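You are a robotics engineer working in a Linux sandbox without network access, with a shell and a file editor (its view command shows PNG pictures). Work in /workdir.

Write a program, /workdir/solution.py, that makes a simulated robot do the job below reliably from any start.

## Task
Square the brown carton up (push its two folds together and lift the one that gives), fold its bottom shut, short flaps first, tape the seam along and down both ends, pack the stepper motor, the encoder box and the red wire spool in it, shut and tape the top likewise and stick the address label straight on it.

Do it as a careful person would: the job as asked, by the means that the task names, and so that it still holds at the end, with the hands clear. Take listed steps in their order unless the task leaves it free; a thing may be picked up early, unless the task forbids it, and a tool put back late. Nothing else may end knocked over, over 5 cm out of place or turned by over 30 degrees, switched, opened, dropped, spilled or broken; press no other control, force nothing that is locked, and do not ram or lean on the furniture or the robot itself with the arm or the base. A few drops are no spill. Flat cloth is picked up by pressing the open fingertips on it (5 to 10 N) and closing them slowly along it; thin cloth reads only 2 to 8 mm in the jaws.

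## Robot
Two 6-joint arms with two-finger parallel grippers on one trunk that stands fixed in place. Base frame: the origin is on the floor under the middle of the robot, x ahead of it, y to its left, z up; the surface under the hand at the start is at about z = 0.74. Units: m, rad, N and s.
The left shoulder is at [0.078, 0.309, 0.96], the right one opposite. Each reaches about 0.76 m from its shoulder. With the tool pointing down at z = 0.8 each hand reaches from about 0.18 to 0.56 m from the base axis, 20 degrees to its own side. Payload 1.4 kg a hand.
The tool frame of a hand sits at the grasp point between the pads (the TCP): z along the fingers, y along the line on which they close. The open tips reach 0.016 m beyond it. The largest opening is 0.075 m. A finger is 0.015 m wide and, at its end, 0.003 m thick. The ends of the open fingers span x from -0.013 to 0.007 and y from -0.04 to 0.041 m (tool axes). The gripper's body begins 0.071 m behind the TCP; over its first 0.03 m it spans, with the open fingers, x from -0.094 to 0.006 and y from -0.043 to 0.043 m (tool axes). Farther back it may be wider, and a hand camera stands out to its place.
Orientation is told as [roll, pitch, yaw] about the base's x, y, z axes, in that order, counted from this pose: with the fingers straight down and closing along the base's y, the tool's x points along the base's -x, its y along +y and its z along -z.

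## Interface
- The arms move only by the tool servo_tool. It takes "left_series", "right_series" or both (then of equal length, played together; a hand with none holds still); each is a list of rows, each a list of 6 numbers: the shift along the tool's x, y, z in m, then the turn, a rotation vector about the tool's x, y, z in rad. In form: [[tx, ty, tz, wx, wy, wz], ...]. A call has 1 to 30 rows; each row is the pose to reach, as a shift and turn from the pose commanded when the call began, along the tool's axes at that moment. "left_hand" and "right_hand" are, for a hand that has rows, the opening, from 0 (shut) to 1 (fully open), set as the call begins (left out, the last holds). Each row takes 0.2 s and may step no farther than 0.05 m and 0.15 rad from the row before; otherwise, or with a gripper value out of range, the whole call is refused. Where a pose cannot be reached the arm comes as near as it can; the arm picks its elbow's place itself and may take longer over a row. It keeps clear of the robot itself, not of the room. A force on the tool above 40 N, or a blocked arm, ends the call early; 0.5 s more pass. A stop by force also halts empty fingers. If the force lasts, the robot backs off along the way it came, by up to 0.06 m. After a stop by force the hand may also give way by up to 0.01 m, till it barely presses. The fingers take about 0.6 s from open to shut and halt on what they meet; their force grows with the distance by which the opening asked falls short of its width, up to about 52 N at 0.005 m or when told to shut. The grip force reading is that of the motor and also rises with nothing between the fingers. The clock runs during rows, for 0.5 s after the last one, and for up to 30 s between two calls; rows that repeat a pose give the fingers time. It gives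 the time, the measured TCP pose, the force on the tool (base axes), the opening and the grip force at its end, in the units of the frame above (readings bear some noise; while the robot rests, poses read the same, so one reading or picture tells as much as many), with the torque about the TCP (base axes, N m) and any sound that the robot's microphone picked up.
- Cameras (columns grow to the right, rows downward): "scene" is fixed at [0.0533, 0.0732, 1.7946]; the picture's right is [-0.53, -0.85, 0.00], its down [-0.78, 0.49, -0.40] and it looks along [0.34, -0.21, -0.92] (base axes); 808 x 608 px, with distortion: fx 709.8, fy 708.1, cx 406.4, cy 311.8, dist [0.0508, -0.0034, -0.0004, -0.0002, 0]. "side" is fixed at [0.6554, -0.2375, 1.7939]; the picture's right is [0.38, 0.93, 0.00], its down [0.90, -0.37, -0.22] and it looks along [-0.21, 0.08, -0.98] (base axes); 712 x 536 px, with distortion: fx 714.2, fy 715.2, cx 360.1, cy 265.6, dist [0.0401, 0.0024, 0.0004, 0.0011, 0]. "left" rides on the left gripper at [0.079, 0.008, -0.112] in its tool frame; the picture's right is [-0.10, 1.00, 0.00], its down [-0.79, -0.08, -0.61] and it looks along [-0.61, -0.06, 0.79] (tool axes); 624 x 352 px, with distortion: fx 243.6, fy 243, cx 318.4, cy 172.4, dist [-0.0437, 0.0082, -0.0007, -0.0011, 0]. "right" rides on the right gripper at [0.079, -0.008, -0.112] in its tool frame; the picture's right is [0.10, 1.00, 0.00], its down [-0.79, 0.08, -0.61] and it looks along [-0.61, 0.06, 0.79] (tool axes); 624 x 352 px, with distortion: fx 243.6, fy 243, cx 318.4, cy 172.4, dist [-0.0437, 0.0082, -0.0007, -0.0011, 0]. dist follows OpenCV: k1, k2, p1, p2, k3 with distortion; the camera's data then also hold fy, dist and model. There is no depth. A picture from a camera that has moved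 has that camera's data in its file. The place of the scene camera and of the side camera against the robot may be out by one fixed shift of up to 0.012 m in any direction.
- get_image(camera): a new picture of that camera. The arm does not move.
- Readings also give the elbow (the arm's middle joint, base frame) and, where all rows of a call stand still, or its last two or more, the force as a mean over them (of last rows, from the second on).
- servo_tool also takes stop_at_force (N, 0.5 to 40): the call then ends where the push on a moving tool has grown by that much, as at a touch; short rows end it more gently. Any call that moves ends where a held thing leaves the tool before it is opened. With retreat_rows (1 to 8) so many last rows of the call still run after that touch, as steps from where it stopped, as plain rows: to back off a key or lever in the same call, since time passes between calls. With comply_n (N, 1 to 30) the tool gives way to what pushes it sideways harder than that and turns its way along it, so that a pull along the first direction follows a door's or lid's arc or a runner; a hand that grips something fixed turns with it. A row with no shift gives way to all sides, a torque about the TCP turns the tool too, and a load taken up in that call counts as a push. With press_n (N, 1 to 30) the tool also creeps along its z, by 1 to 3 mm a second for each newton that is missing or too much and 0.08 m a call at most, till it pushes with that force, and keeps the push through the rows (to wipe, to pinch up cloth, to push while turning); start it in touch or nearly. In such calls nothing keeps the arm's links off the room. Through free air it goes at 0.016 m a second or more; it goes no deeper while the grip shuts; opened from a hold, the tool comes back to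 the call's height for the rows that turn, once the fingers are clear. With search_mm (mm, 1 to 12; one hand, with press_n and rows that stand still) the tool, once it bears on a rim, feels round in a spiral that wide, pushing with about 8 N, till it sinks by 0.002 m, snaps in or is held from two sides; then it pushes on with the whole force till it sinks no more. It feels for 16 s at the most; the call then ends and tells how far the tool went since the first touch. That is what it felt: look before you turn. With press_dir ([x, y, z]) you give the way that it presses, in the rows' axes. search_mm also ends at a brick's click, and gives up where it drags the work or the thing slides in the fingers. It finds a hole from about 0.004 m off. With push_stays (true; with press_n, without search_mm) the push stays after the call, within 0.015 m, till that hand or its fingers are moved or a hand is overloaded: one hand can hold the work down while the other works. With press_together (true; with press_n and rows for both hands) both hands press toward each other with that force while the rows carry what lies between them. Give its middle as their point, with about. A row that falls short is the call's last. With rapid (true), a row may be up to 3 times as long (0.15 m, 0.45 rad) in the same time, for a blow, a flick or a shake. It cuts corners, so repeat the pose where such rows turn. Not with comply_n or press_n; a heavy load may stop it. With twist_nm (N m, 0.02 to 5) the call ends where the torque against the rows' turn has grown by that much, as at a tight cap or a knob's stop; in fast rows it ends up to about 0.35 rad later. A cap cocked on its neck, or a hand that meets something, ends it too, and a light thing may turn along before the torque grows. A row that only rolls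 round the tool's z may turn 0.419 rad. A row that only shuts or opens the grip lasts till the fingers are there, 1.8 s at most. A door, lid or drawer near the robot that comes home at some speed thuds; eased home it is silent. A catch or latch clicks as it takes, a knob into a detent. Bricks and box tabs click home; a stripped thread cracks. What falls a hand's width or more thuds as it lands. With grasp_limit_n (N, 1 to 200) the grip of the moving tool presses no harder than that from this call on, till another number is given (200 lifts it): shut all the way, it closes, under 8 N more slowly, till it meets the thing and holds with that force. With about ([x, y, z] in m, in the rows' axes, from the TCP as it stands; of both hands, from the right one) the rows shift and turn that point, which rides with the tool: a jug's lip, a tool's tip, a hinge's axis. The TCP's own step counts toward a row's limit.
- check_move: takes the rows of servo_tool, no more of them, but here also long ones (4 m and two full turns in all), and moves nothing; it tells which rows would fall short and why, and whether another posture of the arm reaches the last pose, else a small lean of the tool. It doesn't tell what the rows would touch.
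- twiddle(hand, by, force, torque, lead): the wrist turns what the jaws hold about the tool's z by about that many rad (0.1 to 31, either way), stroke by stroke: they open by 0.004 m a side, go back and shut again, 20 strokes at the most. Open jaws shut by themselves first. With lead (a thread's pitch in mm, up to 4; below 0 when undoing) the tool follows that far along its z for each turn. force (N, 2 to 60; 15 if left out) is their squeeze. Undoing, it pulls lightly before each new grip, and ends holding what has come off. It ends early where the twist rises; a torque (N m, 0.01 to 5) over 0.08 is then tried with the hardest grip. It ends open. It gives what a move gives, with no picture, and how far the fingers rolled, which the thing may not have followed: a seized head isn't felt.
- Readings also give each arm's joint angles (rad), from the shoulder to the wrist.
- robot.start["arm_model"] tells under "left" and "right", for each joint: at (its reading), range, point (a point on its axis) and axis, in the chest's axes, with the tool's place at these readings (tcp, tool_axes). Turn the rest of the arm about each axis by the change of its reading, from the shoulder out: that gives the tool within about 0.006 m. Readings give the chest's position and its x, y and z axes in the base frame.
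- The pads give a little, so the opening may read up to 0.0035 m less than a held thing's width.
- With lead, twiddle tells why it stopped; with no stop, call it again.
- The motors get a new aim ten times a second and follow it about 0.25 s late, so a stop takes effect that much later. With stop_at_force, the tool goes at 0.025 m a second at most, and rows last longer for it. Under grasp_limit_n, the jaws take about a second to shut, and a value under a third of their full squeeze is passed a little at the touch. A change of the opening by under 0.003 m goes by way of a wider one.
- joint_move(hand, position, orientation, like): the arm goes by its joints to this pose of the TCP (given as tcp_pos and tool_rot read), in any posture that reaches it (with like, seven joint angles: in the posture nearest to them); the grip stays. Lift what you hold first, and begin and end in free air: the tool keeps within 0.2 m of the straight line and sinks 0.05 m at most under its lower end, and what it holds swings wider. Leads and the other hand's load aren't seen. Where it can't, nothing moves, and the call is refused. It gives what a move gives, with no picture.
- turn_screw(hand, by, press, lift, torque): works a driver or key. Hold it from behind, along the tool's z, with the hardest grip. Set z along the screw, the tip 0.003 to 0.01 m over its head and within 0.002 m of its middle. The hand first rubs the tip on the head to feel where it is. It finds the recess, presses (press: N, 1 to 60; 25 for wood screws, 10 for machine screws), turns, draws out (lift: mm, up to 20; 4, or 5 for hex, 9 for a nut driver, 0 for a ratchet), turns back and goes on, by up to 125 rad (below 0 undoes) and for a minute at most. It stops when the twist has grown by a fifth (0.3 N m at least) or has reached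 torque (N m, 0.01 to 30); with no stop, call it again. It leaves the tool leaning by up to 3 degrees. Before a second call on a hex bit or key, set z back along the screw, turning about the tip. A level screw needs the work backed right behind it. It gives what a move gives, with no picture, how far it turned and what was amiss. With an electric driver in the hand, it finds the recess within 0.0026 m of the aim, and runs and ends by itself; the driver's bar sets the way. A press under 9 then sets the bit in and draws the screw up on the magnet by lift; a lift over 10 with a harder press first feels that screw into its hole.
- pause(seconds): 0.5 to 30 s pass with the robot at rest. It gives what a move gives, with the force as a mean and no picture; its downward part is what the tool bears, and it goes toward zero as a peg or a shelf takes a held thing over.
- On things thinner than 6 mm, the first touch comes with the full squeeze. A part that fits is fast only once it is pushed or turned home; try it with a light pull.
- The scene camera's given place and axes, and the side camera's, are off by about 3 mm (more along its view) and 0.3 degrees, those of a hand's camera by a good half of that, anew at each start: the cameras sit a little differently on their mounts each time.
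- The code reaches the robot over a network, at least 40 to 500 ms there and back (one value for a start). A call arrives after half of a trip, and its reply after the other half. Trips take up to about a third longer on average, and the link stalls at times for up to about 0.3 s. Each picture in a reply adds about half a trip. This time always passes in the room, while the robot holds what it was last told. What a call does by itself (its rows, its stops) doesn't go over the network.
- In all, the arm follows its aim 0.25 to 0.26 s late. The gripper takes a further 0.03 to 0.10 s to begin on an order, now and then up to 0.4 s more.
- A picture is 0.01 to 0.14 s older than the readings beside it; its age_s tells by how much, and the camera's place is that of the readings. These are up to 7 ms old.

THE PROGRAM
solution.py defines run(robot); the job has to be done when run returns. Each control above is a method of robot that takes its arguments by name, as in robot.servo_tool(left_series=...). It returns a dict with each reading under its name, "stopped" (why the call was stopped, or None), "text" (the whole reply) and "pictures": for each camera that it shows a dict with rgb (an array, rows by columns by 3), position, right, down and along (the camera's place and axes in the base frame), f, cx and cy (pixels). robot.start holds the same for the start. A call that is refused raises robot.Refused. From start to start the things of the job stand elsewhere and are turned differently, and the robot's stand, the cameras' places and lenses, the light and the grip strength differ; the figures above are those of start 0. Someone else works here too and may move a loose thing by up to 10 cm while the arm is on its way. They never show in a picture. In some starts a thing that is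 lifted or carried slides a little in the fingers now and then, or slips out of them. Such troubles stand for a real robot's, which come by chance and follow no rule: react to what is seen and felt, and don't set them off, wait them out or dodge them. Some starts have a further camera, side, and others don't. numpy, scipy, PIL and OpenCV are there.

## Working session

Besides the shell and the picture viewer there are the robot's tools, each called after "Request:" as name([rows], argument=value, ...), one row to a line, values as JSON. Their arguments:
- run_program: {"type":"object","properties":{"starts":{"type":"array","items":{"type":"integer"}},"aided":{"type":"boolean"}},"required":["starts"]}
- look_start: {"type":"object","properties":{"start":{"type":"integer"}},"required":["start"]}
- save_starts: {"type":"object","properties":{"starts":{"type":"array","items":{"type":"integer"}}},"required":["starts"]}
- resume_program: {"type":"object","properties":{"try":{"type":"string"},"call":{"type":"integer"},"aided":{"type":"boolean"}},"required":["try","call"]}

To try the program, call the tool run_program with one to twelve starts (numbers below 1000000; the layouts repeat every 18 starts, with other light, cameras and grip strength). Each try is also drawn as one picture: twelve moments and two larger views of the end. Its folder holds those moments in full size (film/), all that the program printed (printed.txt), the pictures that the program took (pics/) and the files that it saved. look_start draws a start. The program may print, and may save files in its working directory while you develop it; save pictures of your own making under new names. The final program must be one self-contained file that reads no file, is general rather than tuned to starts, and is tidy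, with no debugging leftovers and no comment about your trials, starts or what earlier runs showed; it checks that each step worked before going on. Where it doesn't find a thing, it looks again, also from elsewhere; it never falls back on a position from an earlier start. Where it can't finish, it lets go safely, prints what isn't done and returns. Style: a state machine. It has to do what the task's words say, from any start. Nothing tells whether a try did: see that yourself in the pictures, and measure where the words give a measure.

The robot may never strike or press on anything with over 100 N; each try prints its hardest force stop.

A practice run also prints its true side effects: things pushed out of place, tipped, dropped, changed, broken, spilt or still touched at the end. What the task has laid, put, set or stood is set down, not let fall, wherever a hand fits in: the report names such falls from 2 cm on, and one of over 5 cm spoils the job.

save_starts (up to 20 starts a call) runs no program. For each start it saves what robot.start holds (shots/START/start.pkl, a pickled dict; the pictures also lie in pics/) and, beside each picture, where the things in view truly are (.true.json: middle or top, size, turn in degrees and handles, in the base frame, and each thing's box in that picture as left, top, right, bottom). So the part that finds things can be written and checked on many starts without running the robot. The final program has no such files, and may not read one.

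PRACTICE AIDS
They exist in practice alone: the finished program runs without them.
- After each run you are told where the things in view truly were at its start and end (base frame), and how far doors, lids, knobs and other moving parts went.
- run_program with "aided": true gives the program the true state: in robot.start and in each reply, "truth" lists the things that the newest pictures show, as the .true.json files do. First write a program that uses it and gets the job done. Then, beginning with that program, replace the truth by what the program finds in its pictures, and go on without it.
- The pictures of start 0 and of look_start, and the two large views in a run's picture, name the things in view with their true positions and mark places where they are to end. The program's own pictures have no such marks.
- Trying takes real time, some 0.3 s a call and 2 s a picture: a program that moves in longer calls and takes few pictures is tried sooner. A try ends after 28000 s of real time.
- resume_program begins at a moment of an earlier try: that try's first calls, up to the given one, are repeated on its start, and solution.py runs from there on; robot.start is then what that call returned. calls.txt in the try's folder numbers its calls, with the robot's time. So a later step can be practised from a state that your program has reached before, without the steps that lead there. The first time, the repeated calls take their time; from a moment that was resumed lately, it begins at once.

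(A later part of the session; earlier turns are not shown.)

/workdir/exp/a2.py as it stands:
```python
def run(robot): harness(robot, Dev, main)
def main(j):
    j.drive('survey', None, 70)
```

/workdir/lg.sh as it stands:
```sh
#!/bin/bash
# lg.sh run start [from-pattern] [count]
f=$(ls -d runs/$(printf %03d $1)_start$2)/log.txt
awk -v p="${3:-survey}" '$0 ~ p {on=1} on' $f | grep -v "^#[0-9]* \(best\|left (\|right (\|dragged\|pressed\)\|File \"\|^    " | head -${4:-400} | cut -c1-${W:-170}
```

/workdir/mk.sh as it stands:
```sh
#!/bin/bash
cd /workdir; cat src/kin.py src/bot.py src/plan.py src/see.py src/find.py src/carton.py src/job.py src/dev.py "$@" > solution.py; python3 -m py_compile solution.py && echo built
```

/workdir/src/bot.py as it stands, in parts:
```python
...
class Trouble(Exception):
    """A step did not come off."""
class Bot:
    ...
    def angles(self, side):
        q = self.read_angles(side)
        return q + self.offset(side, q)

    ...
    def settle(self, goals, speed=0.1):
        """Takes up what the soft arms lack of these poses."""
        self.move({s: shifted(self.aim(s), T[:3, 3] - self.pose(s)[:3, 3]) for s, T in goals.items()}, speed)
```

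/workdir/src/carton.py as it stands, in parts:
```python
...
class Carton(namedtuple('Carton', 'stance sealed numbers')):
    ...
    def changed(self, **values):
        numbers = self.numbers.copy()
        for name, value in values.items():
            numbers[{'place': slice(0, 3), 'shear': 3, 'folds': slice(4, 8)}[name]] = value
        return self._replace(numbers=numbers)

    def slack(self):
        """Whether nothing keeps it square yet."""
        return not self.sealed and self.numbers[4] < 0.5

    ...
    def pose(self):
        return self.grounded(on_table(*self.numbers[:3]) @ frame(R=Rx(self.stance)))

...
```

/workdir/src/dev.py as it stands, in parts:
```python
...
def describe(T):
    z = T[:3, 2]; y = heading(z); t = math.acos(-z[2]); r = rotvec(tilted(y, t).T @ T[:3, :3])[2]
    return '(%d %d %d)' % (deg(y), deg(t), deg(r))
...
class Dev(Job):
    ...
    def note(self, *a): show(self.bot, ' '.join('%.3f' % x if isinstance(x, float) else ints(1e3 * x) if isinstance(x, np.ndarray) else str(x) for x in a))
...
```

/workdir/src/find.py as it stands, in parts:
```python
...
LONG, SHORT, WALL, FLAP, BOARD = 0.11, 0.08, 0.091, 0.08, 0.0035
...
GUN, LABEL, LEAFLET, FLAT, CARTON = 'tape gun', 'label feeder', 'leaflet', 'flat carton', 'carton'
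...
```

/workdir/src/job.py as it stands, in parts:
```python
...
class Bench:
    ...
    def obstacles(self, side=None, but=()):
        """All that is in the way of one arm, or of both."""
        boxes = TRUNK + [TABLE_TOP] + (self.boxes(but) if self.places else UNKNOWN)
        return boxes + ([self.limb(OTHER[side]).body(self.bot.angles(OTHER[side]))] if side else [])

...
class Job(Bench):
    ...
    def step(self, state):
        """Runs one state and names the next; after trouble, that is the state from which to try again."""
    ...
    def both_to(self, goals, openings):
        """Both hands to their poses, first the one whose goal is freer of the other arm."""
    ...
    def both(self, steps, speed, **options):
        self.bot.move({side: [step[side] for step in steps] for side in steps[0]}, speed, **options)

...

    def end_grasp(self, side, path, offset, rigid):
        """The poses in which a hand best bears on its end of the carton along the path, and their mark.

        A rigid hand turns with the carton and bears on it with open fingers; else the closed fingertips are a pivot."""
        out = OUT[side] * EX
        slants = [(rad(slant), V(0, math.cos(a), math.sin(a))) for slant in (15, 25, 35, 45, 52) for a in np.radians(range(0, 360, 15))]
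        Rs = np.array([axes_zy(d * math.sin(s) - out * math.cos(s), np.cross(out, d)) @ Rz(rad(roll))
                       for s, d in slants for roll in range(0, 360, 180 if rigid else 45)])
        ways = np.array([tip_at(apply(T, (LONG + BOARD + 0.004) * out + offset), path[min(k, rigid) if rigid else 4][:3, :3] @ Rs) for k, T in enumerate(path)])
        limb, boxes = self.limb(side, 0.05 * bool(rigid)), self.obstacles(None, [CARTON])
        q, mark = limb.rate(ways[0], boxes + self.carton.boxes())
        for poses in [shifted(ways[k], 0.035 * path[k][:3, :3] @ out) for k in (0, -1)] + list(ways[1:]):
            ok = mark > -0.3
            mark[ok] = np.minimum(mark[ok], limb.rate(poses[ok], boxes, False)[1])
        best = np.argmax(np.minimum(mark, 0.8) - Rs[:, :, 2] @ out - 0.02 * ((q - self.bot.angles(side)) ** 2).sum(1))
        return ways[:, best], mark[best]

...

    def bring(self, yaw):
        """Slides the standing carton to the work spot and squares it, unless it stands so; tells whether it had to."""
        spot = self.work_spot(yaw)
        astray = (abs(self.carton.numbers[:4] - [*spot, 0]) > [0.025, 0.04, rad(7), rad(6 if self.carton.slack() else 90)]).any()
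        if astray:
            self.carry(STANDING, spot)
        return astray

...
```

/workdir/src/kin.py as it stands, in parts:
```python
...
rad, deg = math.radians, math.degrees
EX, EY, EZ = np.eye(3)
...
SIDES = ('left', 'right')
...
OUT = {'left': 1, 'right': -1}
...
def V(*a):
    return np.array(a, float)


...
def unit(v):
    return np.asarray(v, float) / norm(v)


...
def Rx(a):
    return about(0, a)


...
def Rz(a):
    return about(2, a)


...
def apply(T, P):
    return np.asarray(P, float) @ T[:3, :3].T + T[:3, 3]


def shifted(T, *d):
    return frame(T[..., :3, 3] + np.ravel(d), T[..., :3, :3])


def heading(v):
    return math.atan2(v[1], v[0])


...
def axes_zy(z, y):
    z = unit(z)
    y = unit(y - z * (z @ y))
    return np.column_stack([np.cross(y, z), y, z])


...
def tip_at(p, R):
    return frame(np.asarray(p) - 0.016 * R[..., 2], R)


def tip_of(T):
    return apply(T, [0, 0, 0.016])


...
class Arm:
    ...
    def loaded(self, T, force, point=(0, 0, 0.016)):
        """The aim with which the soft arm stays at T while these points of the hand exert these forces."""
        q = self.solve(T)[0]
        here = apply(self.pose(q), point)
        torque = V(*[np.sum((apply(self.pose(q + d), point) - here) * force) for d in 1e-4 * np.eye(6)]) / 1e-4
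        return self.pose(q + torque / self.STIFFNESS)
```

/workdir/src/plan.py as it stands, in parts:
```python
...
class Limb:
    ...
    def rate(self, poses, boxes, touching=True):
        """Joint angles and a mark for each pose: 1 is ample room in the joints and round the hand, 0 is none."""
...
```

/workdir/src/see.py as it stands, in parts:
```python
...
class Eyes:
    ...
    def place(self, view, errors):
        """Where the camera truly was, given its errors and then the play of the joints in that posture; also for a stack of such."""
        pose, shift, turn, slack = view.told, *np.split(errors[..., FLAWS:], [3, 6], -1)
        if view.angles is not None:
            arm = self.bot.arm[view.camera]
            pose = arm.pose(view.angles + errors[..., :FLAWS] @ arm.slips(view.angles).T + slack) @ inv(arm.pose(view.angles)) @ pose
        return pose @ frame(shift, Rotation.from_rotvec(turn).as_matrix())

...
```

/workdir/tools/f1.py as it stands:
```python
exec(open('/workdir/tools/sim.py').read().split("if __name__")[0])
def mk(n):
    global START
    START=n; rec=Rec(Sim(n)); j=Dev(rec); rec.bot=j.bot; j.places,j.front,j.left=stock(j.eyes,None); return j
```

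View /workdir/runs/041_start3/film.png

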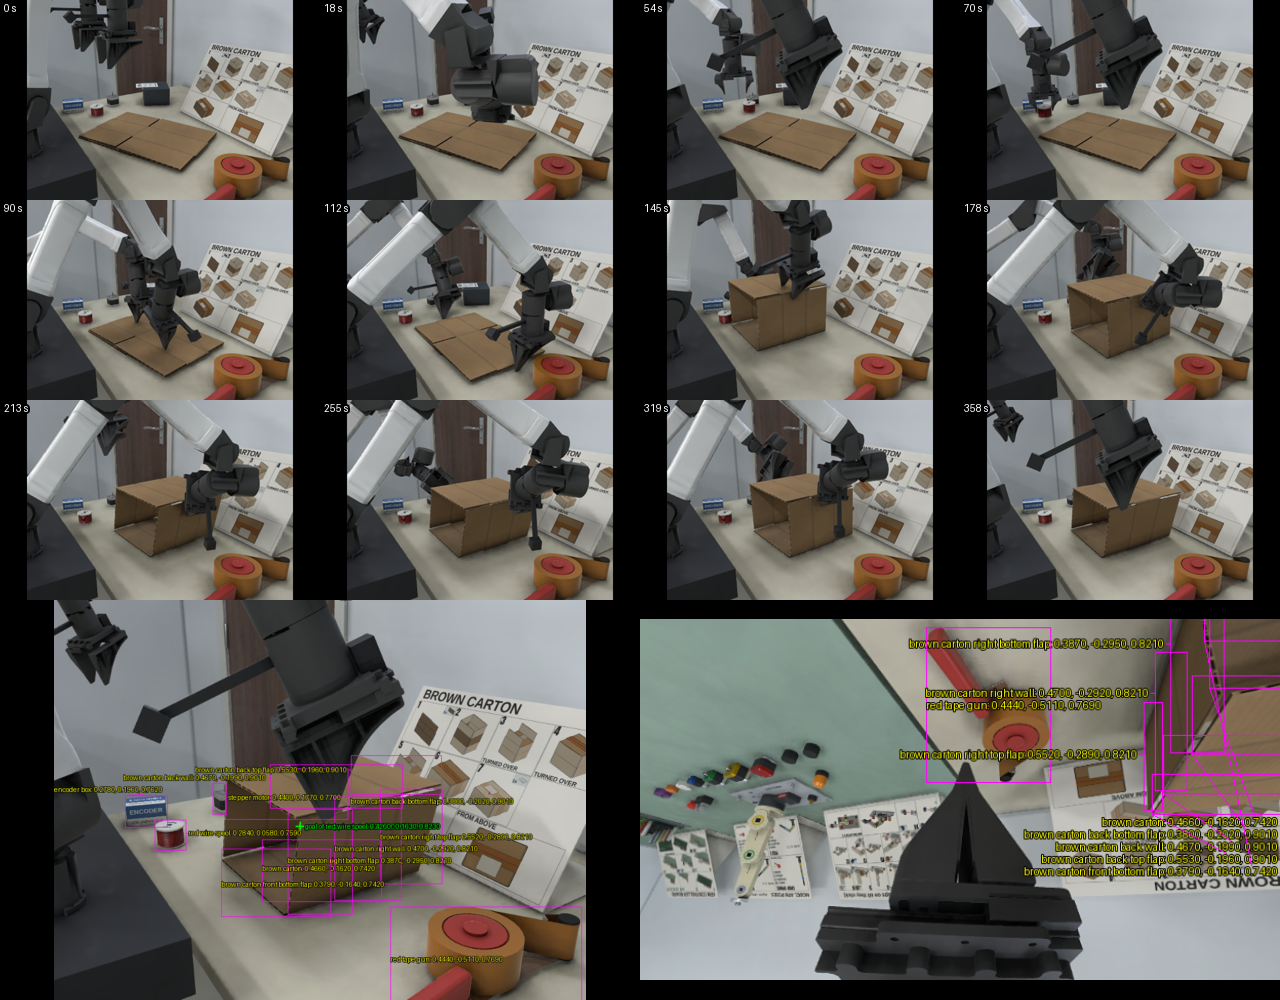

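```bash
cd /workdir
python3 - <<'E'
p='src/job.py'; s=open(p).read()
a=s.index("    def end_grasp("); b=s.index("    def bring(")
s=s[:a]+'''    def end_grasp(self, side, path, offset, spins):
        """The poses in which a hand's closed tips best bear on its end of the carton along the path, and their mark."""
        out, askew = OUT[side] * EX, Rz(heading(path[4][:3, 0]))
        slants = [(rad(slant), V(0, math.cos(a), math.sin(a))) for slant in (15, 25, 35, 45) for a in np.radians(range(0, 360, 15))]
        Rs = np.array([axes_zy(d * math.sin(s) - out * math.cos(s), np.cross(out, d)) @ Rz(rad(roll)) for s, d in slants for roll in range(0, 360, 20)])
        ways = np.array([tip_at(apply(T, (LONG + BOARD + 0.004) * out + offset), askew @ Rs @ Rz(-OUT[side] * spin)) for T, spin in zip(path, spins)])
        limb, boxes = self.limb(side, 0), self.obstacles(None, [CARTON])
        q, mark = limb.rate(ways[0], boxes + self.carton.boxes())
        for poses in [shifted(ways[k], 0.035 * path[k][:3, :3] @ out) for k in (0, -1)] + list(ways[1:]):
            ok = mark > -0.3
            mark[ok] = np.minimum(mark[ok], limb.rate(poses[ok], boxes, False)[1])
        best = np.argmax(np.minimum(mark, 0.7) - Rs[:, :, 2] @ out - 0.02 * ((q - self.bot.angles(side)) ** 2).sum(1))
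        return ways[:, best], mark[best]

    def carry(self, stance, place):
        """Takes the carton by its ends between both hands and brings it to this stance and place.

        To tip it over, they take it low and on the near side, so that its weight turns it, and they spin along.
        As long as no flap holds it square, they bear somewhat askew, so that their squeeze squares it."""
        bot, start, shear, shares = self.bot, self.carton, self.carton.numbers[3], np.r_[np.linspace(0, 1, 9), 1]
        steps = [start._replace(stance=start.stance + t * (stance - start.stance)).changed(place=start.numbers[:3] + t * (place - start.numbers[:3]), shear=0)
                 for t in shares]
        tipped = stance != start.stance
        offset = tipped * np.clip(Rx(-start.stance) @ V(0, 0.045, -0.022), -V(0, 0.05, 0.03), V(0, 0.05, 0.03))
        askew = start.slack() * math.copysign(0.008 + 0.02 * abs(shear), rad(6) - shear)
        path = [shifted(step.pose(), 0, 0, 0.016 * (tipped and 0 < k < 9)) for k, step in enumerate(steps)]
        ways, marks = zip(*(self.end_grasp(side, path, offset + OUT[side] * askew * EY, (stance - start.stance) * shares) for side in SIDES))
        self.note('carry', *['%s %.2f' % (describe(w[0]), m) for w, m in zip(ways, marks)])
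        if min(marks) < -0.1:
            raise Trouble('the hands have no room to take the carton')

        def hold(k, off, force=0.0, shift=0.0):
            line = unit(tip_of(ways[0][k]) - tip_of(ways[1][k]))
            return {s: bot.arm[s].loaded(shifted(way[k], off * OUT[s] * path[k][:3, 0] + shift), force * (0.1 * tipped * EZ - OUT[s] * line))
                    for s, way in zip(SIDES, ways)}
        clear = 0.028 + 0.04 * abs(shear)
        self.both_to(hold(0, clear), dict.fromkeys(SIDES, 0.0))
        bot.settle(hold(0, clear))
        self.both([hold(0, 0), hold(0, -0.003, 5)], 0.04)
        self.note('squeezed')
        self.both([hold(k, -0.003, 5) for k in range(1, 9)], 0.12)
        lack = np.mean([(way[8] - bot.pose(s))[:3, 3] for s, way in zip(SIDES, ways)], 0)
        self.note('carried', lack)
        shift = lack.clip(-0.015, 0.015) - 0.005 * tipped * EZ
        self.both([hold(-1, -0.003, 5, shift), hold(-1, 0, 0, shift), hold(-1, 0.03, 0, shift)], 0.05)
        self.carton = steps[-1]
        self.note('released')

'''+s[b:]
open(p,'w').write(s)
E
cat tools/f2.py; cat tools/all.sh; ./mk.sh exp/a2.py; W=5000 timeout 570 tools/all.sh 0 1 8 12 | grep -o "^ *[0-9]* \|carry[^;]*;\|[a-z_]*: [^(]*" | tr '\n' ' '
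```

```text
exec(open('/workdir/tools/f1.py').read())
def marks(j,st0,p0,p1,off,sealed=True,rigid=(True,False)):
    start=Carton(st0,sealed,np.r_[p0,np.zeros(5)]); j.carton=start
    steps=[start._replace(stance=st0+t*math.pi/2).changed(place=p0+t*(p1-p0)) for t in np.linspace(0,1,9)]
    path=[shifted(s.pose(),0,0,.016*(0<k<8)) for k,s in enumerate(steps)]
    out=[]
    for side,r in zip(SIDES,rigid):
        w,m=j.end_grasp(side,path,off,r); q,room=j.bot.arm[side].solve(w)
        out.append('%s %.2f(j%.2f)'%(describe(w[0]),m,room.min()/.3))
    return ' '.join(out)
for n in (0,1,8):
    j=mk(n); del j.places[FLAT]
    for k in ITEMS: del j.places[k]
    W=j.work_spot(); print(n,W)
    for off in (V(0,-.03,0),V(0,-.03,.015),V(0,-.015,.02),V(0,0,.02),V(0,-.045,.02)):
        print(' ',off,marks(j,LYING,W,W,off),'|',marks(j,UPENDED,j.work_spot(121),W,off*[1,1,-1]))
#!/bin/bash
cd /workdir; a=${@:-$(seq 0 17)}; echo $a | tr ' ' '\n' | xargs -P2 -I{} sh -c "python3 tools/sim.py {} > /tmp/sim{}.txt 2>&1"
for n in $a; do grep -v "^tap\|^real\|File \"\|Traceback" /tmp/sim$n.txt | sed 's/== #.*//' | tr '\n' ' ' | sed 's/--- start//; s/take //g; s/red wire //g; s/stepper //g; s/ box//g; s/  */ /g' | cut -c1-${W:-300}; echo; done | grep .
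built
 0  carry (-109 60 -95) 0.87 (71 72 72) 0.98; carry (-74 75 -20) 0.72 (74 73 135) 0.70; carry (-81 65 -36) 0.78 (74 73 115) 0.65; carry (-79 56 -41) 0.84 (70 60 104) 1.00; carry (-82 65 -36) 0.80 (78 66 49) 1.00;  1  carry (-100 56 -78) 0.69 (76 68 87) 0.76; carry (-87 68 -12) 0.77 (79 66 29) 0.69; carry (-84 56 1) 0.80 (79 66 109) 0.77; carry (-96 65 -56) 0.87 (79 56 101) 0.81; carry (-82 65 -36) 0.77 (85 60 64) 1.00;  8  carry (-100 56 -78) 0.93 (76 68 107) 0.73; carry (-74 75 0) 0.72 (74 73 15) 0.71; carry (-78 75 -35) 0.81 (64 69 92) 1.00; carry (-90 65 -60) 0.97 (76 68 107) 0.71; carry (-88 68 -52) 1.00 (73 73 55) 0.85;  12  carry (-109 72 -87) 0.90 (69 60 44) 0.93; carry (-78 75 -15) 0.81 (74 73 135) 0.70; carry (-82 77 -30) 0.71 (74 73 135) 0.73; carry (-96 65 -56) 0.71 (83 65 123) 0.82; carry (-82 65 -36) 0.94 (78 66 49) 1.00; 
```

Request:
run_program(starts=[3,10,0], aided=true)

```text
start 3: the program ran to its end; ended at 548 s after 264 calls; force stops 2, the hardest at 45 N; side effects: none; picture: runs/042_start3/film.png
truly, at the start (base frame, m): brown carton middle [0.387, -0.095, 0.742], turned -64.0 degrees; stepper motor middle [0.44, 0.177, 0.77], turned -176.0 degrees; brown carton inside top [0.351, -0.113, 0.823], turned -64.0 degrees; encoder box middle [0.278, 0.196, 0.762], turned -15.0 degrees; red wire spool middle [0.344, 0.103, 0.759], turned -45.0 degrees; address label middle [0.588, 0.142, 0.815], turned -115.0 degrees; brown carton left bottom flap middle [0.299, -0.105, 0.748], turned to 0.0 degrees (shut 90.0, open 0.0); brown carton front bottom flap middle [0.309, -0.133, 0.742], turned to 0.0 degrees (shut 90.0, open 0.0); brown carton left wall middle [0.373, -0.068, 0.748], turned to 2.0 degrees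 (shut 90.0, open 0.0); brown carton left top flap middle [0.447, -0.032, 0.748], turned to 0.0 degrees (shut 90.0, open 0.0); brown carton back bottom flap middle [0.38, -0.277, 0.751], turned to 0.0 degrees (shut 90.0, open 0.0); brown carton front top flap middle [0.464, -0.057, 0.742], turned to 0.0 degrees (shut 90.0, open 0.0); brown carton back wall middle [0.458, -0.238, 0.751], turned to 178.0 degrees (shut 90.0, open 0.0); brown carton right bottom flap middle [0.397, -0.302, 0.745], turned to -0.0 degrees (shut 90.0, open 0.0); brown carton right wall middle [0.471, -0.266, 0.745], turned to 2.0 degrees (shut 90.0, open 0.0); brown carton back top flap middle [0.535, -0.2, 0.751], turned to 0.0 degrees (shut 90.0, open 0.0)
truly, at the end (base frame, m): brown carton middle [0.36, -0.195, 0.866], turned -62.0 degrees; stepper motor middle [0.44, 0.18, 0.77], turned -178.0 degrees; brown carton inside top [0.432, -0.157, 0.906], turned -62.0 degrees; encoder box middle [0.278, 0.196, 0.762], turned -15.0 degrees; red wire spool middle [0.284, 0.058, 0.759], turned -38.0 degrees; address label middle [0.588, 0.142, 0.815], turned -115.0 degrees; red tape gun middle [0.473, -0.521, 0.769], turned 11.0 degrees; brown carton right wall middle [0.485, -0.256, 0.866], turned to 89.7 degrees (shut 90.0, open 0.0); brown carton right bottom flap middle [0.466, -0.22, 0.908], turned to 90.0 degrees (shut 90.0, open 0.0); brown carton front bottom flap middle [0.396, -0.176, 0.912], turned to 90.3 degrees (shut 90.0, open 0.0); brown carton front top flap middle [0.36, -0.195, 0.78], turned to 0.1 degrees (shut 90.0, open 0.0); brown carton right top flap middle [0.485, -0.256, 0.784], turned to -0.0 degrees (shut 90.0, open 0.0); brown carton back bottom flap middle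 [0.469, -0.138, 0.912], turned to 90.3 degrees (shut 90.0, open 0.0); brown carton left bottom flap middle [0.399, -0.094, 0.908], turned to 90.0 degrees (shut 90.0, open 0.0)
truly, parts that move: brown carton left bottom flap turns from 90 (shut) to 0 (open) degrees: 0 at the start, 0 to 125 on the way, 90 at the end; brown carton front bottom flap turns from 90 (shut) to 0 (open) degrees: 0 at the start, 0 to 90.3 on the way, 90.3 at the end; brown carton left wall turns from 90 (shut) to 0 (open) degrees: 2 at the start, 2 to 135 on the way, 89.7 at the end; brown carton left top flap turns from 90 (shut) to 0 (open) degrees: 0 at the start, 0 to 0 on the way, -0 at the end; brown carton back bottom flap turns from 90 (shut) to 0 (open) degrees: 0 at the start, 0 to 90.3 on the way, 90.3 at the end; brown carton front top flap turns from 90 (shut) to 0 (open) degrees: 0 at the start, -1.7 to 0.9 on the way, 0.1 at the end; brown carton back wall turns from 90 (shut) to 0 (open) degrees: 178 at the start, 45 to 178 on the way, 90.3 at the end; brown carton right bottom flap turns from 90 (shut) to 0 (open) degrees: -0 at the start, -0 to 140.5 on the way, 90 at the end

start 10: the program ran to its end; ended at 657 s after 308 calls; force stops 0; side effects: none; picture: runs/042_start10/film.png
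truly, at the start (base frame, m): brown carton middle [0.45, -0.11, 0.742], turned -90.0 degrees; stepper motor middle [0.615, 0.005, 0.77], turned -65.0 degrees; brown carton inside top [0.41, -0.11, 0.823], turned -90.0 degrees; encoder box middle [0.308, 0.22, 0.762], turned 65.0 degrees; red wire spool middle [0.505, 0.165, 0.759], turned 92.0 degrees; address label middle [0.575, 0.145, 0.815], turned -90.0 degrees; brown carton left bottom flap middle [0.368, -0.08, 0.748], turned to 0.0 degrees (shut 90.0, open 0.0); brown carton front bottom flap middle [0.364, -0.11, 0.742], turned to 0.0 degrees (shut 90.0, open 0.0); brown carton left wall middle [0.45, -0.08, 0.748], turned to 2.0 degrees (shut 90.0, open 0.0); brown carton back bottom flap middle [0.364, -0.27, 0.751], turned to 0.0 degrees (shut 90.0, open 0.0); brown carton right bottom flap middle [0.368, -0.3, 0.745], turned to -0.0 degrees (shut 90.0, open 0.0); brown carton back wall middle [0.45, -0.27, 0.751], turned to 178.0 degrees (shut 90.0, open 0.0); brown carton left top flap middle [0.532, -0.08, 0.748], turned to 0.0 degrees (shut 90.0, open 0.0); brown carton front top flap middle [0.536, -0.11, 0.742], turned to 0.0 degrees (shut 90.0, open 0.0); brown carton right wall middle [0.45, -0.3, 0.745], turned to 2.0 degrees (shut 90.0, open 0.0); brown carton back top flap middle [0.536, -0.27, 0.751], turned to 0.0 degrees (shut 90.0, open 0.0)
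truly, at the end (base frame, m): brown carton middle [0.368, 0.129, 0.866], turned -138.0 degrees; stepper motor middle [0.403, 0.21, 0.77], turned -16.0 degrees; brown carton inside top [0.423, 0.068, 0.906], turned -138.0 degrees; encoder box middle [0.308, 0.22, 0.762], turned 65.0 degrees; red wire spool middle [0.512, 0.172, 0.759], turned 91.0 degrees; address label middle [0.575, 0.145, 0.815], turned -90.0 degrees; red tape gun middle [0.506, -0.506, 0.769], turned 32.0 degrees; brown carton front bottom flap middle [0.396, 0.099, 0.912], turned to 90.2 degrees (shut 90.0, open 0.0); brown carton front top flap middle [0.369, 0.128, 0.78], turned to 1.5 degrees (shut 90.0, open 0.0); brown carton left bottom flap middle [0.473, 0.115, 0.908], turned to 90.0 degrees (shut 90.0, open 0.0); brown carton left wall middle [0.504, 0.141, 0.866], turned to 87.6 degrees (shut 90.0, open 0.0)
truly, parts that move: brown carton left bottom flap turns from 90 (shut) to 0 (open) degrees: 0 at the start, 0 to 136 on the way, 90 at the end; brown carton front bottom flap turns from 90 (shut) to 0 (open) degrees: 0 at the start, -1.4 to 90.3 on the way, 90.2 at the end; brown carton left wall turns from 90 (shut) to 0 (open) degrees: 2 at the start, 2 to 135 on the way, 87.6 at the end; brown carton back bottom flap turns from 90 (shut) to 0 (open) degrees: 0 at the start, -1.5 to 90.3 on the way, 90.2 at the end; brown carton right bottom flap turns from 90 (shut) to 0 (open) degrees: -0 at the start, -0 to 136.3 on the way, 90 at the end; brown carton back wall turns from 90 (shut) to 0 (open) degrees: 178 at the start, 45 to 178 on the way, 92.4 at the end; brown carton left top flap turns from 90 (shut) to 0 (open) degrees: 0 at the start, 0 to 0 on the way, -0 at the end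; brown carton front top flap turns from 90 (shut) to 0 (open) degrees: 0 at the start, -3.2 to 2.5 on the way, 1.5 at the end

start 0: the program ran to its end; ended at 615 s after 295 calls; force stops 2, the hardest at 40 N; side effects: spare wire on the floor; picture: runs/042_start0/film.png
truly, at the start (base frame, m): brown carton middle [0.403, -0.182, 0.742], turned -102.0 degrees; stepper motor middle [0.262, 0.188, 0.77], turned -16.0 degrees; brown carton inside top [0.364, -0.174, 0.823], turned -102.0 degrees; encoder box middle [0.319, 0.038, 0.762], turned -28.0 degrees; red wire spool middle [0.429, 0.018, 0.759], turned 152.0 degrees; address label middle [0.541, 0.103, 0.815], turned -97.0 degrees; brown carton left bottom flap middle [0.328, -0.135, 0.748], turned to 0.0 degrees (shut 90.0, open 0.0); brown carton front bottom flap middle [0.318, -0.164, 0.742], turned to 0.0 degrees (shut 90.0, open 0.0); brown carton left wall middle [0.409, -0.152, 0.748], turned to 2.0 degrees (shut 90.0, open 0.0); brown carton back bottom flap middle [0.286, -0.321, 0.751], turned to 0.0 degrees (shut 90.0, open 0.0); brown carton back wall middle [0.371, -0.338, 0.751], turned to 178.0 degrees (shut 90.0, open 0.0); brown carton left top flap middle [0.49, -0.169, 0.748], turned to 0.0 degrees (shut 90.0, open 0.0); brown carton front top flap middle [0.488, -0.199, 0.742], turned to 0.0 degrees (shut 90.0, open 0.0); brown carton back top flap middle [0.455, -0.356, 0.751], turned to 0.0 degrees (shut 90.0, open 0.0); label feeder middle [0.576, 0.099, 0.777], turned -97.0 degrees; carton leaflet middle [0.723, -0.229, 0.873], turned -79.0 degrees
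truly, at the end (base frame, m): brown carton middle [0.345, 0.173, 0.866], turned -115.0 degrees; stepper motor middle [0.262, 0.188, 0.77], turned -15.0 degrees; brown carton inside top [0.419, 0.138, 0.906], turned -115.0 degrees; encoder box middle [0.327, 0.21, 0.762], turned 53.0 degrees; red wire spool middle [0.636, 0.239, 0.019], turned -129.0 degrees; address label middle [0.545, 0.102, 0.833], turned -98.0 degrees; red tape gun middle [0.443, -0.563, 0.769], turned 15.0 degrees; brown carton left wall middle [0.465, 0.236, 0.866], turned to 87.6 degrees (shut 90.0, open 0.0); brown carton left bottom flap middle [0.447, 0.2, 0.908], turned to 90.0 degrees (shut 90.0, open 0.0); brown carton front bottom flap middle [0.382, 0.156, 0.912], turned to 90.2 degrees (shut 90.0, open 0.0); brown carton left top flap middle [0.465, 0.236, 0.784], turned to 1.2 degrees (shut 90.0, open 0.0); brown carton front top flap middle [0.346, 0.172, 0.78], turned to 1.0 degrees (shut 90.0, open 0.0); brown carton back bottom flap middle [0.454, 0.115, 0.912], turned to 90.3 degrees (shut 90.0, open 0.0); brown carton right bottom flap middle [0.389, 0.07, 0.908], turned to 90.0 degrees (shut 90.0, open 0.0)
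truly, parts that move: brown carton left bottom flap turns from 90 (shut) to 0 (open) degrees: 0 at the start, 0 to 125 on the way, 90 at the end; brown carton front bottom flap turns from 90 (shut) to 0 (open) degrees: 0 at the start, 0 to 90.3 on the way, 90.2 at the end; brown carton left wall turns from 90 (shut) to 0 (open) degrees: 2 at the start, 2 to 135 on the way, 87.6 at the end; brown carton back bottom flap turns from 90 (shut) to 0 (open) degrees: 0 at the start, 0 to 90.3 on the way, 90.3 at the end; brown carton back wall turns from 90 (shut) to 0 (open) degrees: 178 at the start, 45 to 178 on the way, 92.4 at the end; brown carton left top flap turns from 90 (shut) to 0 (open) degrees: 0 at the start, 0 to 1.2 on the way, 1.2 at the end; brown carton front top flap turns from 90 (shut) to 0 (open) degrees: 0 at the start, -1.1 to 3.4 on the way, 1 at the end; brown carton back top flap turns from 90 (shut) to 0 (open) degrees: 0 at the start, -4.4 to 4.4 on the way, -1.4 at the end
```

```bash
cd /workdir && export W=175; ./lg.sh 42 3 "== .*stand_up" 130 | grep -v "^#[0-9]* \(carry\|pins\|far (\|gun ()\)"
```

```text
== #86 t=153 stand_up
#90 squeezed |l 391,-39,793 lag -2,-11,7 F -4,5,-1 |r 394,-268,813 lag -4,11,5 F 1,-7,-1 |C422,-141,742 y-88 t0 rw:76 
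#91 carried 0,1,-7 |l 395,-43,916 lag -2,-5,0 F 4,4,-1 |r 422,-268,920 lag -5,8,-7 F -1,-3,2 |C340,-163,918 y-92 t113 rw:97 
#92 released |l 394,-8,885 lag 1,1,-1 F 0,-1,0 |r 420,-301,886 lag 1,-1,-2 F -2,4,1 |C337,-156,866 y-92 t90 rw:92 
== #92 t=171 stand_up
#96 fit carton share 0.82 err 0,0,0 [ 3  0 -4  0  0]C337,-156,866 y-92 t90 rw:92 
== #96 t=177 fold_short
#100 short |l 426,-90,879 lag -5,20,-17 F -2,-2,2 |r 423,-227,872 lag -7,-14,-11 F 1,2,2 |C343,-148,866 y-93 t90 lb:125 rb:140 rw:88 
#105 fit carton share 0.82 err 1,0,1 [-2 70 -1 70  0]C342,-148,866 y-92 t90 lb:65 rb:73 rw:87 
== #105 t=203 fold_long
#108 pinned |l 454,-66,898 lag -29,30,-69 F -1,0,11 |r 359,-231,915 lag -25,-10,-31 F 1,-1,12 |C342,-148,866 y-92 t90 lb:118 rb:115 rw:87 
#112 claw |l 458,-66,898 lag -33,30,-68 F -1,-1,10 |r 404,-229,920 lag 8,-21,-44 F -4,4,12 |C347,-148,866 y-92 t90 bt:4 fb:68 lb:118 rb:106 rw:87 
#114 left on |l 396,-128,930 lag -10,15,-31 F 1,0,6 |r 409,-230,920 lag 3,-20,-43 F -2,3,9 |C350,-151,866 y-94 t90 fb:70 lb:88 rb:105 rw:89 
#116 out |l 397,-128,931 lag -11,15,-32 F 0,1,6 |r 431,-317,964 lag 1,-1,-2 F -7,6,-1 |C350,-151,866 y-94 t90 fb:70 lb:88 rb:88 rw:89 
#117 flat |l 396,-128,913 lag -25,35,-65 F 4,-2,13 |r 431,-317,964 lag 1,-1,-2 F -1,4,0 |C348,-151,866 y-94 t90 bt:2 fb:90 lb:90 rb:90 rw:89 
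== #117 t=230 fold_far
#119 fit carton share 0.88 err 0,1,0 [-1 90 -2 90 90]C348,-151,866 y-94 t90 bt:2 fb:90 lb:90 rb:90 rw:89 
#121 far flat |l 396,-128,913 lag -25,35,-65 F 0,0,11 |r 445,-205,915 lag -45,-12,-50 F 0,0,9 |C347,-151,866 y-94 t90 bb:90 fb:90 lb:90 rb:90 rw:89 
#123 free |l 391,-115,986 lag 0,1,5 F 1,-1,0 |r 459,-204,982 lag 1,0,4 F 1,1,-2 |C344,-151,866 y-94 t90 bb:50 fb:52 lb:87 rb:87 rw:89 
== #123 t=248 turn
#127 fit carton share 0.77 err 0,0,0 [ 0 71 52 71 52]C344,-151,866 y-94 t90 bb:50 fb:52 lb:87 rb:87 rw:89 
#131 squeezed |l 431,-45,868 lag -6,-12,7 F -2,5,1 |r 417,-269,866 lag -1,11,6 F -6,1,0 |C344,-154,867 y-94 t90 bb:50 fb:52 lb:87 rb:87 rw:89 
#132 carried -5,2,-2 |l 381,-55,869 lag 2,-9,14 F 0,5,0 |r 488,-258,866 lag -11,20,4 F 3,-8,0 |C361,-195,866 y-63 t90 bb:50 fb:52 lb:87 rb:87 rw:89 
#133 released |l 349,-27,861 lag 0,0,3 F 2,-2,-2 |r 501,-280,864 lag 1,0,0 F -6,4,0 |C357,-196,866 y-62 t90 bb:50 fb:52 lb:87 rb:87 rw:89 
== #133 t=271 turn
#137 fit carton share 0.84 err -1,1,1 [ 0 71 50 73 53]C357,-196,866 y-62 t90 bb:50 fb:52 lb:87 rb:87 rw:89 
== #137 t=280 take_gun
#139 fit tape gun share 0.94 err 0,-1,1 
#145 gripped 0.022 3,-4,1 |l 352,-22,1009 lag 0,1,0 F 1,2,0 |r 396,-542,749 lag -2,4,-3 F 2,0,0 |C357,-196,866 y-62 t90 bb:50 fb:52 lb:87 rb:87 
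== #146 t=297 tape
#148 fit carton share 0.71 err -2,2,1 [ 0 72 51 73 54]C357,-196,866 y-62 t90 bb:50 fb:52 lb:87 rb:87 
#151 roll aim -156,-55 lean 86 at -155,3,-57 F -3,-2,-2 err 1,5,-6 rip|C357,-196,866 y-62 t90 bb:50 fb:52 lb:87 rb:87 rw:89 
#154 held |l 415,-138,911 lag -39,49,-87 F 0,0,15 |r 527,-300,1051 lag 10,0,37 F 2,-1,-3 |C358,-195,866 y-62 t90 bb:90 fb:90 lb:90 rb:90 rw:89 
#155 roll aim -120,-55 lean 86 at -125,-1,-54 F -5,0,-4 err -3,7,-6 rip|C358,-195,866 y-62 t90 bb:90 fb:90 lb:90 rb:90 rw:89 
#156 roll aim -126,-35 lean 86 at -125,1,-39 F -4,1,-7 err -3,6,-5 rip|C358,-195,866 y-62 t90 bb:90 fb:90 lb:90 rb:90 rw:89 
#157 roll aim -126,-12 lean 86 at -125,2,-13 F -3,2,-7 err -3,6,-6 rip|C358,-195,866 y-62 t90 bb:90 fb:90 lb:90 rb:90 rw:89 
#158 roll aim -126,-4 lean 86 at -127,1,-2 F -2,2,-6 err -1,5,-5 rip|C358,-195,866 y-62 t90 bb:90 fb:90 lb:90 rb:90 rw:89 
#159 roll aim -126,1 lean 86 at -127,0,0 F 0,5,-8 err -1,5,-4 rip|C358,-195,866 y-62 t90 bb:90 fb:90 lb:90 rb:90 rw:89 
#160 roll aim -126,6 lean 86 at -128,0,4 F -1,1,-6 err 0,6,-5 rip|C358,-195,866 y-62 t90 bb:90 fb:90 lb:90 rb:90 rw:89 
#161 roll aim -126,11 lean 86 at -124,-2,11 F -1,1,-3 err -1,6,-4 rip|C358,-195,866 y-62 t90 bb:90 fb:90 lb:90 rb:90 rw:89 
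#162 roll aim -126,16 lean 86 at -117,-3,19 F -2,1,-4 err -1,5,-6 rip|C358,-195,866 y-62 t90 bb:90 fb:90 lb:90 rb:90 rw:89 
#163 roll aim -126,21 lean 86 at -93,2,21 F 0,1,-6 err 1,5,-6 rip|C358,-195,866 y-62 t90 bb:90 fb:90 lb:90 rb:90 rw:89 
#164 roll aim -80,16 lean 82 at -80,-1,18 F -2,0,5 err 0,4,-3 rip|C358,-195,866 y-62 t90 bb:90 fb:90 lb:90 rb:90 rw:89 
#165 roll aim -70,16 lean 80 at -77,0,18 F -1,1,5 err 0,4,-2 rip|C358,-195,866 y-62 t90 bb:90 fb:90 lb:90 rb:90 rw:89 
#165 beside (-100 59 -60) 0.885 |l 415,-138,910 lag -38,49,-86 F 0,0,15 |r 479,-211,1127 lag -16,1,-50 F -1,-2,5 |C358,-195,866 y-62 t90 bb:90 fb:90 lb:90 rb:90 rw:89 
#168 beside |l 448,-74,910 lag -6,27,-77 F -8,2,12 |r 479,-210,1127 lag -16,1,-50 F 1,0,7 |C358,-195,866 y-62 t90 bb:90 fb:90 lb:90 rb:90 rw:89 
#169 roll aim -20,16 lean 75 at -28,1,16 F -2,-1,6 err 0,5,-2 rip|C358,-195,866 y-62 t90 bb:90 fb:90 lb:90 rb:90 rw:89 
#170 roll aim 20,16 lean 66 at 17,5,16 F -1,-1,5 err -1,5,-2 rip|C358,-195,866 y-62 t90 bb:90 fb:90 lb:90 rb:90 rw:89 
#171 roll aim 60,16 lean 55 at 54,6,16 F -3,2,4 err -3,6,-3 rip|C358,-195,866 y-62 t90 bb:90 fb:90 lb:90 rb:90 rw:89 
#172 NOTE right hand out of reach, approached as far as the arm can: row 3 (row 3: the arm would meet the other arm; short by 0.01 m and 0.017 rad)
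tape: a move ended early: out of reach
#172 RECOVER |l 449,-74,910 lag -7,26,-77 F -2,1,13 |r 367,-3,1099 lag 0,0,0 F 1,-2,4 |C358,-195,866 y-62 t90 bb:90 fb:90 lb:90 rb:90 rw:89 
#174 NOTE heard: snap
#178 put 0.022 13,-2,0 |l 453,-58,966 lag -1,1,5 F 1,-1,-1 |r 413,-547,749 lag -3,-32,53 F -1,1,1 |C358,-195,866 y-62 t90 bb:90 fb:90 lb:90 rb:90 rw:89 
== #182 t=375 turn
#186 fit carton share 0.70 err 1,1,1 [-1 73 51 73 53]C358,-195,866 y-62 t90 bb:90 fb:90 lb:90 rb:90 rw:89 
== #186 t=382 take_gun
#188 fit tape gun share 0.92 err 3,2,1 
#194 gripped 0.000 35,-23,33 |l 336,15,1025 lag -2,-2,0 F -2,0,-1 |r 447,-511,783 lag -58,-4,-18 F -1,-1,18 |C358,-195,866 y-62 t90 bb:90 fb:90 lb:90 rb:90 rw:89 
take_gun: the tape gun was not gripped
#196 RECOVER |l 336,15,1025 lag -2,-1,0 F -2,2,-2 |r 407,-472,745 lag 8,-30,57 F 1,-4,-5 |C358,-195,866 y-62 t90 bb:90 fb:90 lb:90 rw:89 
#197 STOPPED in row 4 (right hand): the force on the tool passed it
== #200 t=414 take_gun
#202 fit tape gun share 0.69 err -2,3,3 
#208 gripped 0.022 4,-5,4 |r 423,-494,752 lag -4,2,-2 F -1,0,2 |C358,-195,866 y-62 t90 bb:90 fb:90 rb:90 rw:89 
== #209 t=430 tape
#211 fit carton share 0.72 err -1,1,1 [ 0 73 51 73 53]C358,-195,866 y-62 t90 bb:90 fb:90 lb:90 rb:90 rw:89 
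#214 roll aim -156,-55 lean 86 at -155,-2,-64 F -5,-5,0 err 1,5,-6 rip|C358,-195,866 y-62 t90 bb:90 fb:90 lb:90 rb:90 rw:89 
#217 held |l 417,-133,911 lag -39,45,-88 F 1,-2,16 |r 532,-297,1044 lag 5,-5,45 F 2,-1,-3 |C360,-195,866 y-62 t90 bb:90 fb:90 lb:90 rb:90 rw:89 
#218 roll aim -120,-55 lean 86 at -125,-2,-57 F -5,0,-4 err -3,4,-4 rip|C360,-195,866 y-62 t90 bb:90 fb:90 lb:90 rb:90 rw:89 
#219 roll aim -126,-35 lean 86 at -125,1,-41 F -4,0,-6 err -4,5,-5 rip|C360,-195,866 y-62 t90 bb:90 fb:90 lb:90 rb:90 rw:89 
#220 roll aim -126,-12 lean 86 at -125,1,-15 F -3,2,-7 err -3,5,-4 rip|C360,-195,866 y-62 t90 bb:90 fb:90 lb:90 rb:90 rw:89 
#221 roll aim -126,-4 lean 86 at -126,0,-4 F -5,-1,-4 err -2,5,-5 rip|C360,-195,866 y-62 t90 bb:90 fb:90 lb:90 rb:90 rw:89 
#222 roll aim -126,1 lean 86 at -127,-1,3 F -3,2,-10 err -2,4,-5 rip|C360,-195,866 y-62 t90 bb:90 fb:90 lb:90 rb:90 rw:89 
#223 roll aim -126,6 lean 86 at -127,-1,0 F -5,-2,-2 err -2,4,-5 rip|C360,-195,866 y-62 t90 bb:90 fb:90 lb:90 rb:90 rw:89 
#224 roll aim -126,11 lean 86 at -128,-1,0 F -2,1,-6 err -1,4,-5 rip|C360,-195,866 y-62 t90 bb:90 fb:90 lb:90 rb:90 rw:89 
#225 roll aim -126,16 lean 86 at -126,-1,8 F -1,2,-6 err -2,5,-5 rip|C360,-195,866 y-62 t90 bb:90 fb:90 lb:90 rb:90 rw:89 
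#226 roll aim -126,21 lean 86 at -119,-3,15 F -2,0,-5 err -1,4,-4 rip|C360,-195,866 y-62 t90 bb:90 fb:90 lb:90 rb:90 rw:89 
#227 roll aim -126,26 lean 86 at -94,0,20 F 0,2,-7 err 0,4,-5 rip|C360,-195,866 y-62 t90 bb:90 fb:90 lb:90 rb:90 rw:89 
#228 roll aim -80,16 lean 82 at -81,-5,18 F -2,-1,6 err 1,3,-3 rip|C360,-195,866 y-62 t90 bb:90 fb:90 lb:90 rb:90 rw:89 
#229 roll aim -70,16 lean 80 at -77,-3,17 F -2,-1,10 err -1,3,-2 rip|C360,-195,866 y-62 t90 bb:90 fb:90 lb:90 rb:90 rw:89 
#229 beside (-100 59 -60) 0.864 |l 417,-133,910 lag -38,45,-87 F -2,2,15 |r 479,-209,1126 lag -23,-4,-49 F 2,-1,10 |C360,-195,866 y-62 t90 bb:90 fb:90 lb:90 rb:90 rw:89 
#232 beside |l 453,-73,910 lag -8,26,-77 F 0,-1,13 |r 479,-209,1127 lag -23,-5,-49 F 2,-1,9 |C360,-195,866 y-62 t90 bb:90 fb:90 lb:90 rb:90 rw:89 
#233 roll aim -20,16 lean 75 at -28,-2,16 F -1,-1,6 err -2,3,-2 rip|C360,-195,866 y-62 t90 bb:90 fb:90 lb:90 rb:90 rw:89 
#234 roll aim 20,16 lean 66 at 18,3,16 F -3,1,4 err -2,4,-2 rip|C360,-195,866 y-62 t90 bb:90 fb:90 lb:90 rb:90 rw:89 
#235 roll aim 60,16 lean 55 at 53,8,16 F -3,2,4 err -4,5,-3 rip|C360,-195,866 y-62 t90 bb:90 fb:90 lb:90 rb:90 rw:89 
#236 NOTE right hand out of reach, approached as far as the arm can: row 3 (row 3: the arm would meet the other arm; short by 0.007 m and 0.017 rad)
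tape: a move ended early: out of reach
#236 RECOVER |l 453,-73,910 lag -8,26,-77 F 0,0,13 |r 363,-3,1097 lag 0,0,0 F 0,-3,5 |C360,-195,866 y-62 t90 bb:90 fb:90 lb:90 rb:90 rw:89 
#238 NOTE heard: snap
#242 put 0.022 9,-2,1 |l 458,-57,967 lag -2,0,3 F 2,-2,0 |r 409,-547,753 lag 0,-32,56 F 1,1,5 |C360,-195,866 y-62 t90 bb:90 fb:90 lb:90 rb:90 rw:89 
== #246 t=509 turn
#250 fit carton share 0.71 err 0,1,0 [-1 74 51 73 53]C360,-195,866 y-62 t90 bb:90 fb:90 lb:90 rb:90 rw:89 
== #250 t=517 take_gun
#252 fit tape gun share 0.58 err -1,-2,1 
#258 gripped 0.000 34,-28,33 |l 338,14,1025 lag -1,0,-1 F -2,1,-1 |r 435,-546,783 lag -56,4,-17 F -1,-1,20 |C360,-195,866 y-62 t90 bb:90 fb:90 lb:90 rb:90 rw:89 
take_gun: the tape gun was not gripped
#260 RECOVER |l 338,14,1025 lag -1,0,-1 F -1,0,-1 |r 408,-528,749 lag 3,-18,56 F 0,-10,0 |C360,-195,866 y-62 t90 bb:90 fb:90 lb:90 rb:90 rw:89 
#261 STOPPED in row 4 (right hand): the force on the tool passed it
TOO MUCH TROUBLE
== #264 t=548 end
real 760 s, sim 548
```

```bash
cd /workdir && export W=175; for s in 10 0; do echo "### $s"; grep "^==\|^[a-z_]*: \|STOPPED\|taped\|Error" runs/042_start$s/log.txt | sed 's/== #\([0-9]*\) t=[0-9]* /\1:/; s/|.*//' | cut -c1-70 | tr '\n' ' '; echo; done
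```

```text
### 10
0:survey 20:make_room 37:make_room 37:align 48:align 52:raise_fold 67:square_up 83:square_up 87:stand_up 93:stand_up 97:fold_short 106:fold_long 112:fold_long 128:fold_far 134:turn 144:turn 148:take_gun 157:tape tape: a move ended early: out of reach 194:turn 198:take_gun #207 STOPPED in row 3 (right hand): the arm was blocked (hand on so take_gun: a move ended early: stopped in row 3 (right hand): the arm w 210:take_gun 219:tape tape: a move ended early: out of reach 256:turn 260:take_gun 269:tape tape: a move ended early: out of reach 308:end 
### 0
0:survey 20:make_room make_room: the red wire spool was not gripped 33:make_room 50:make_room 65:make_room 65:align 75:align 79:raise_fold 94:square_up #109 STOPPED in row 7 (right hand): the force on the tool passed it 111:square_up 115:stand_up 121:stand_up 125:fold_short 131:fold_short 144:fold_long 156:fold_far 162:turn 172:turn 176:take_gun 185:tape tape: a move ended early: out of reach 220:turn 228:take_gun 238:tape tape: a move ended early: out of reach #276 STOPPED in row 1 (right hand): the force on the tool passed it 280:turn turn: the carton is not to be made out 295:end 
```

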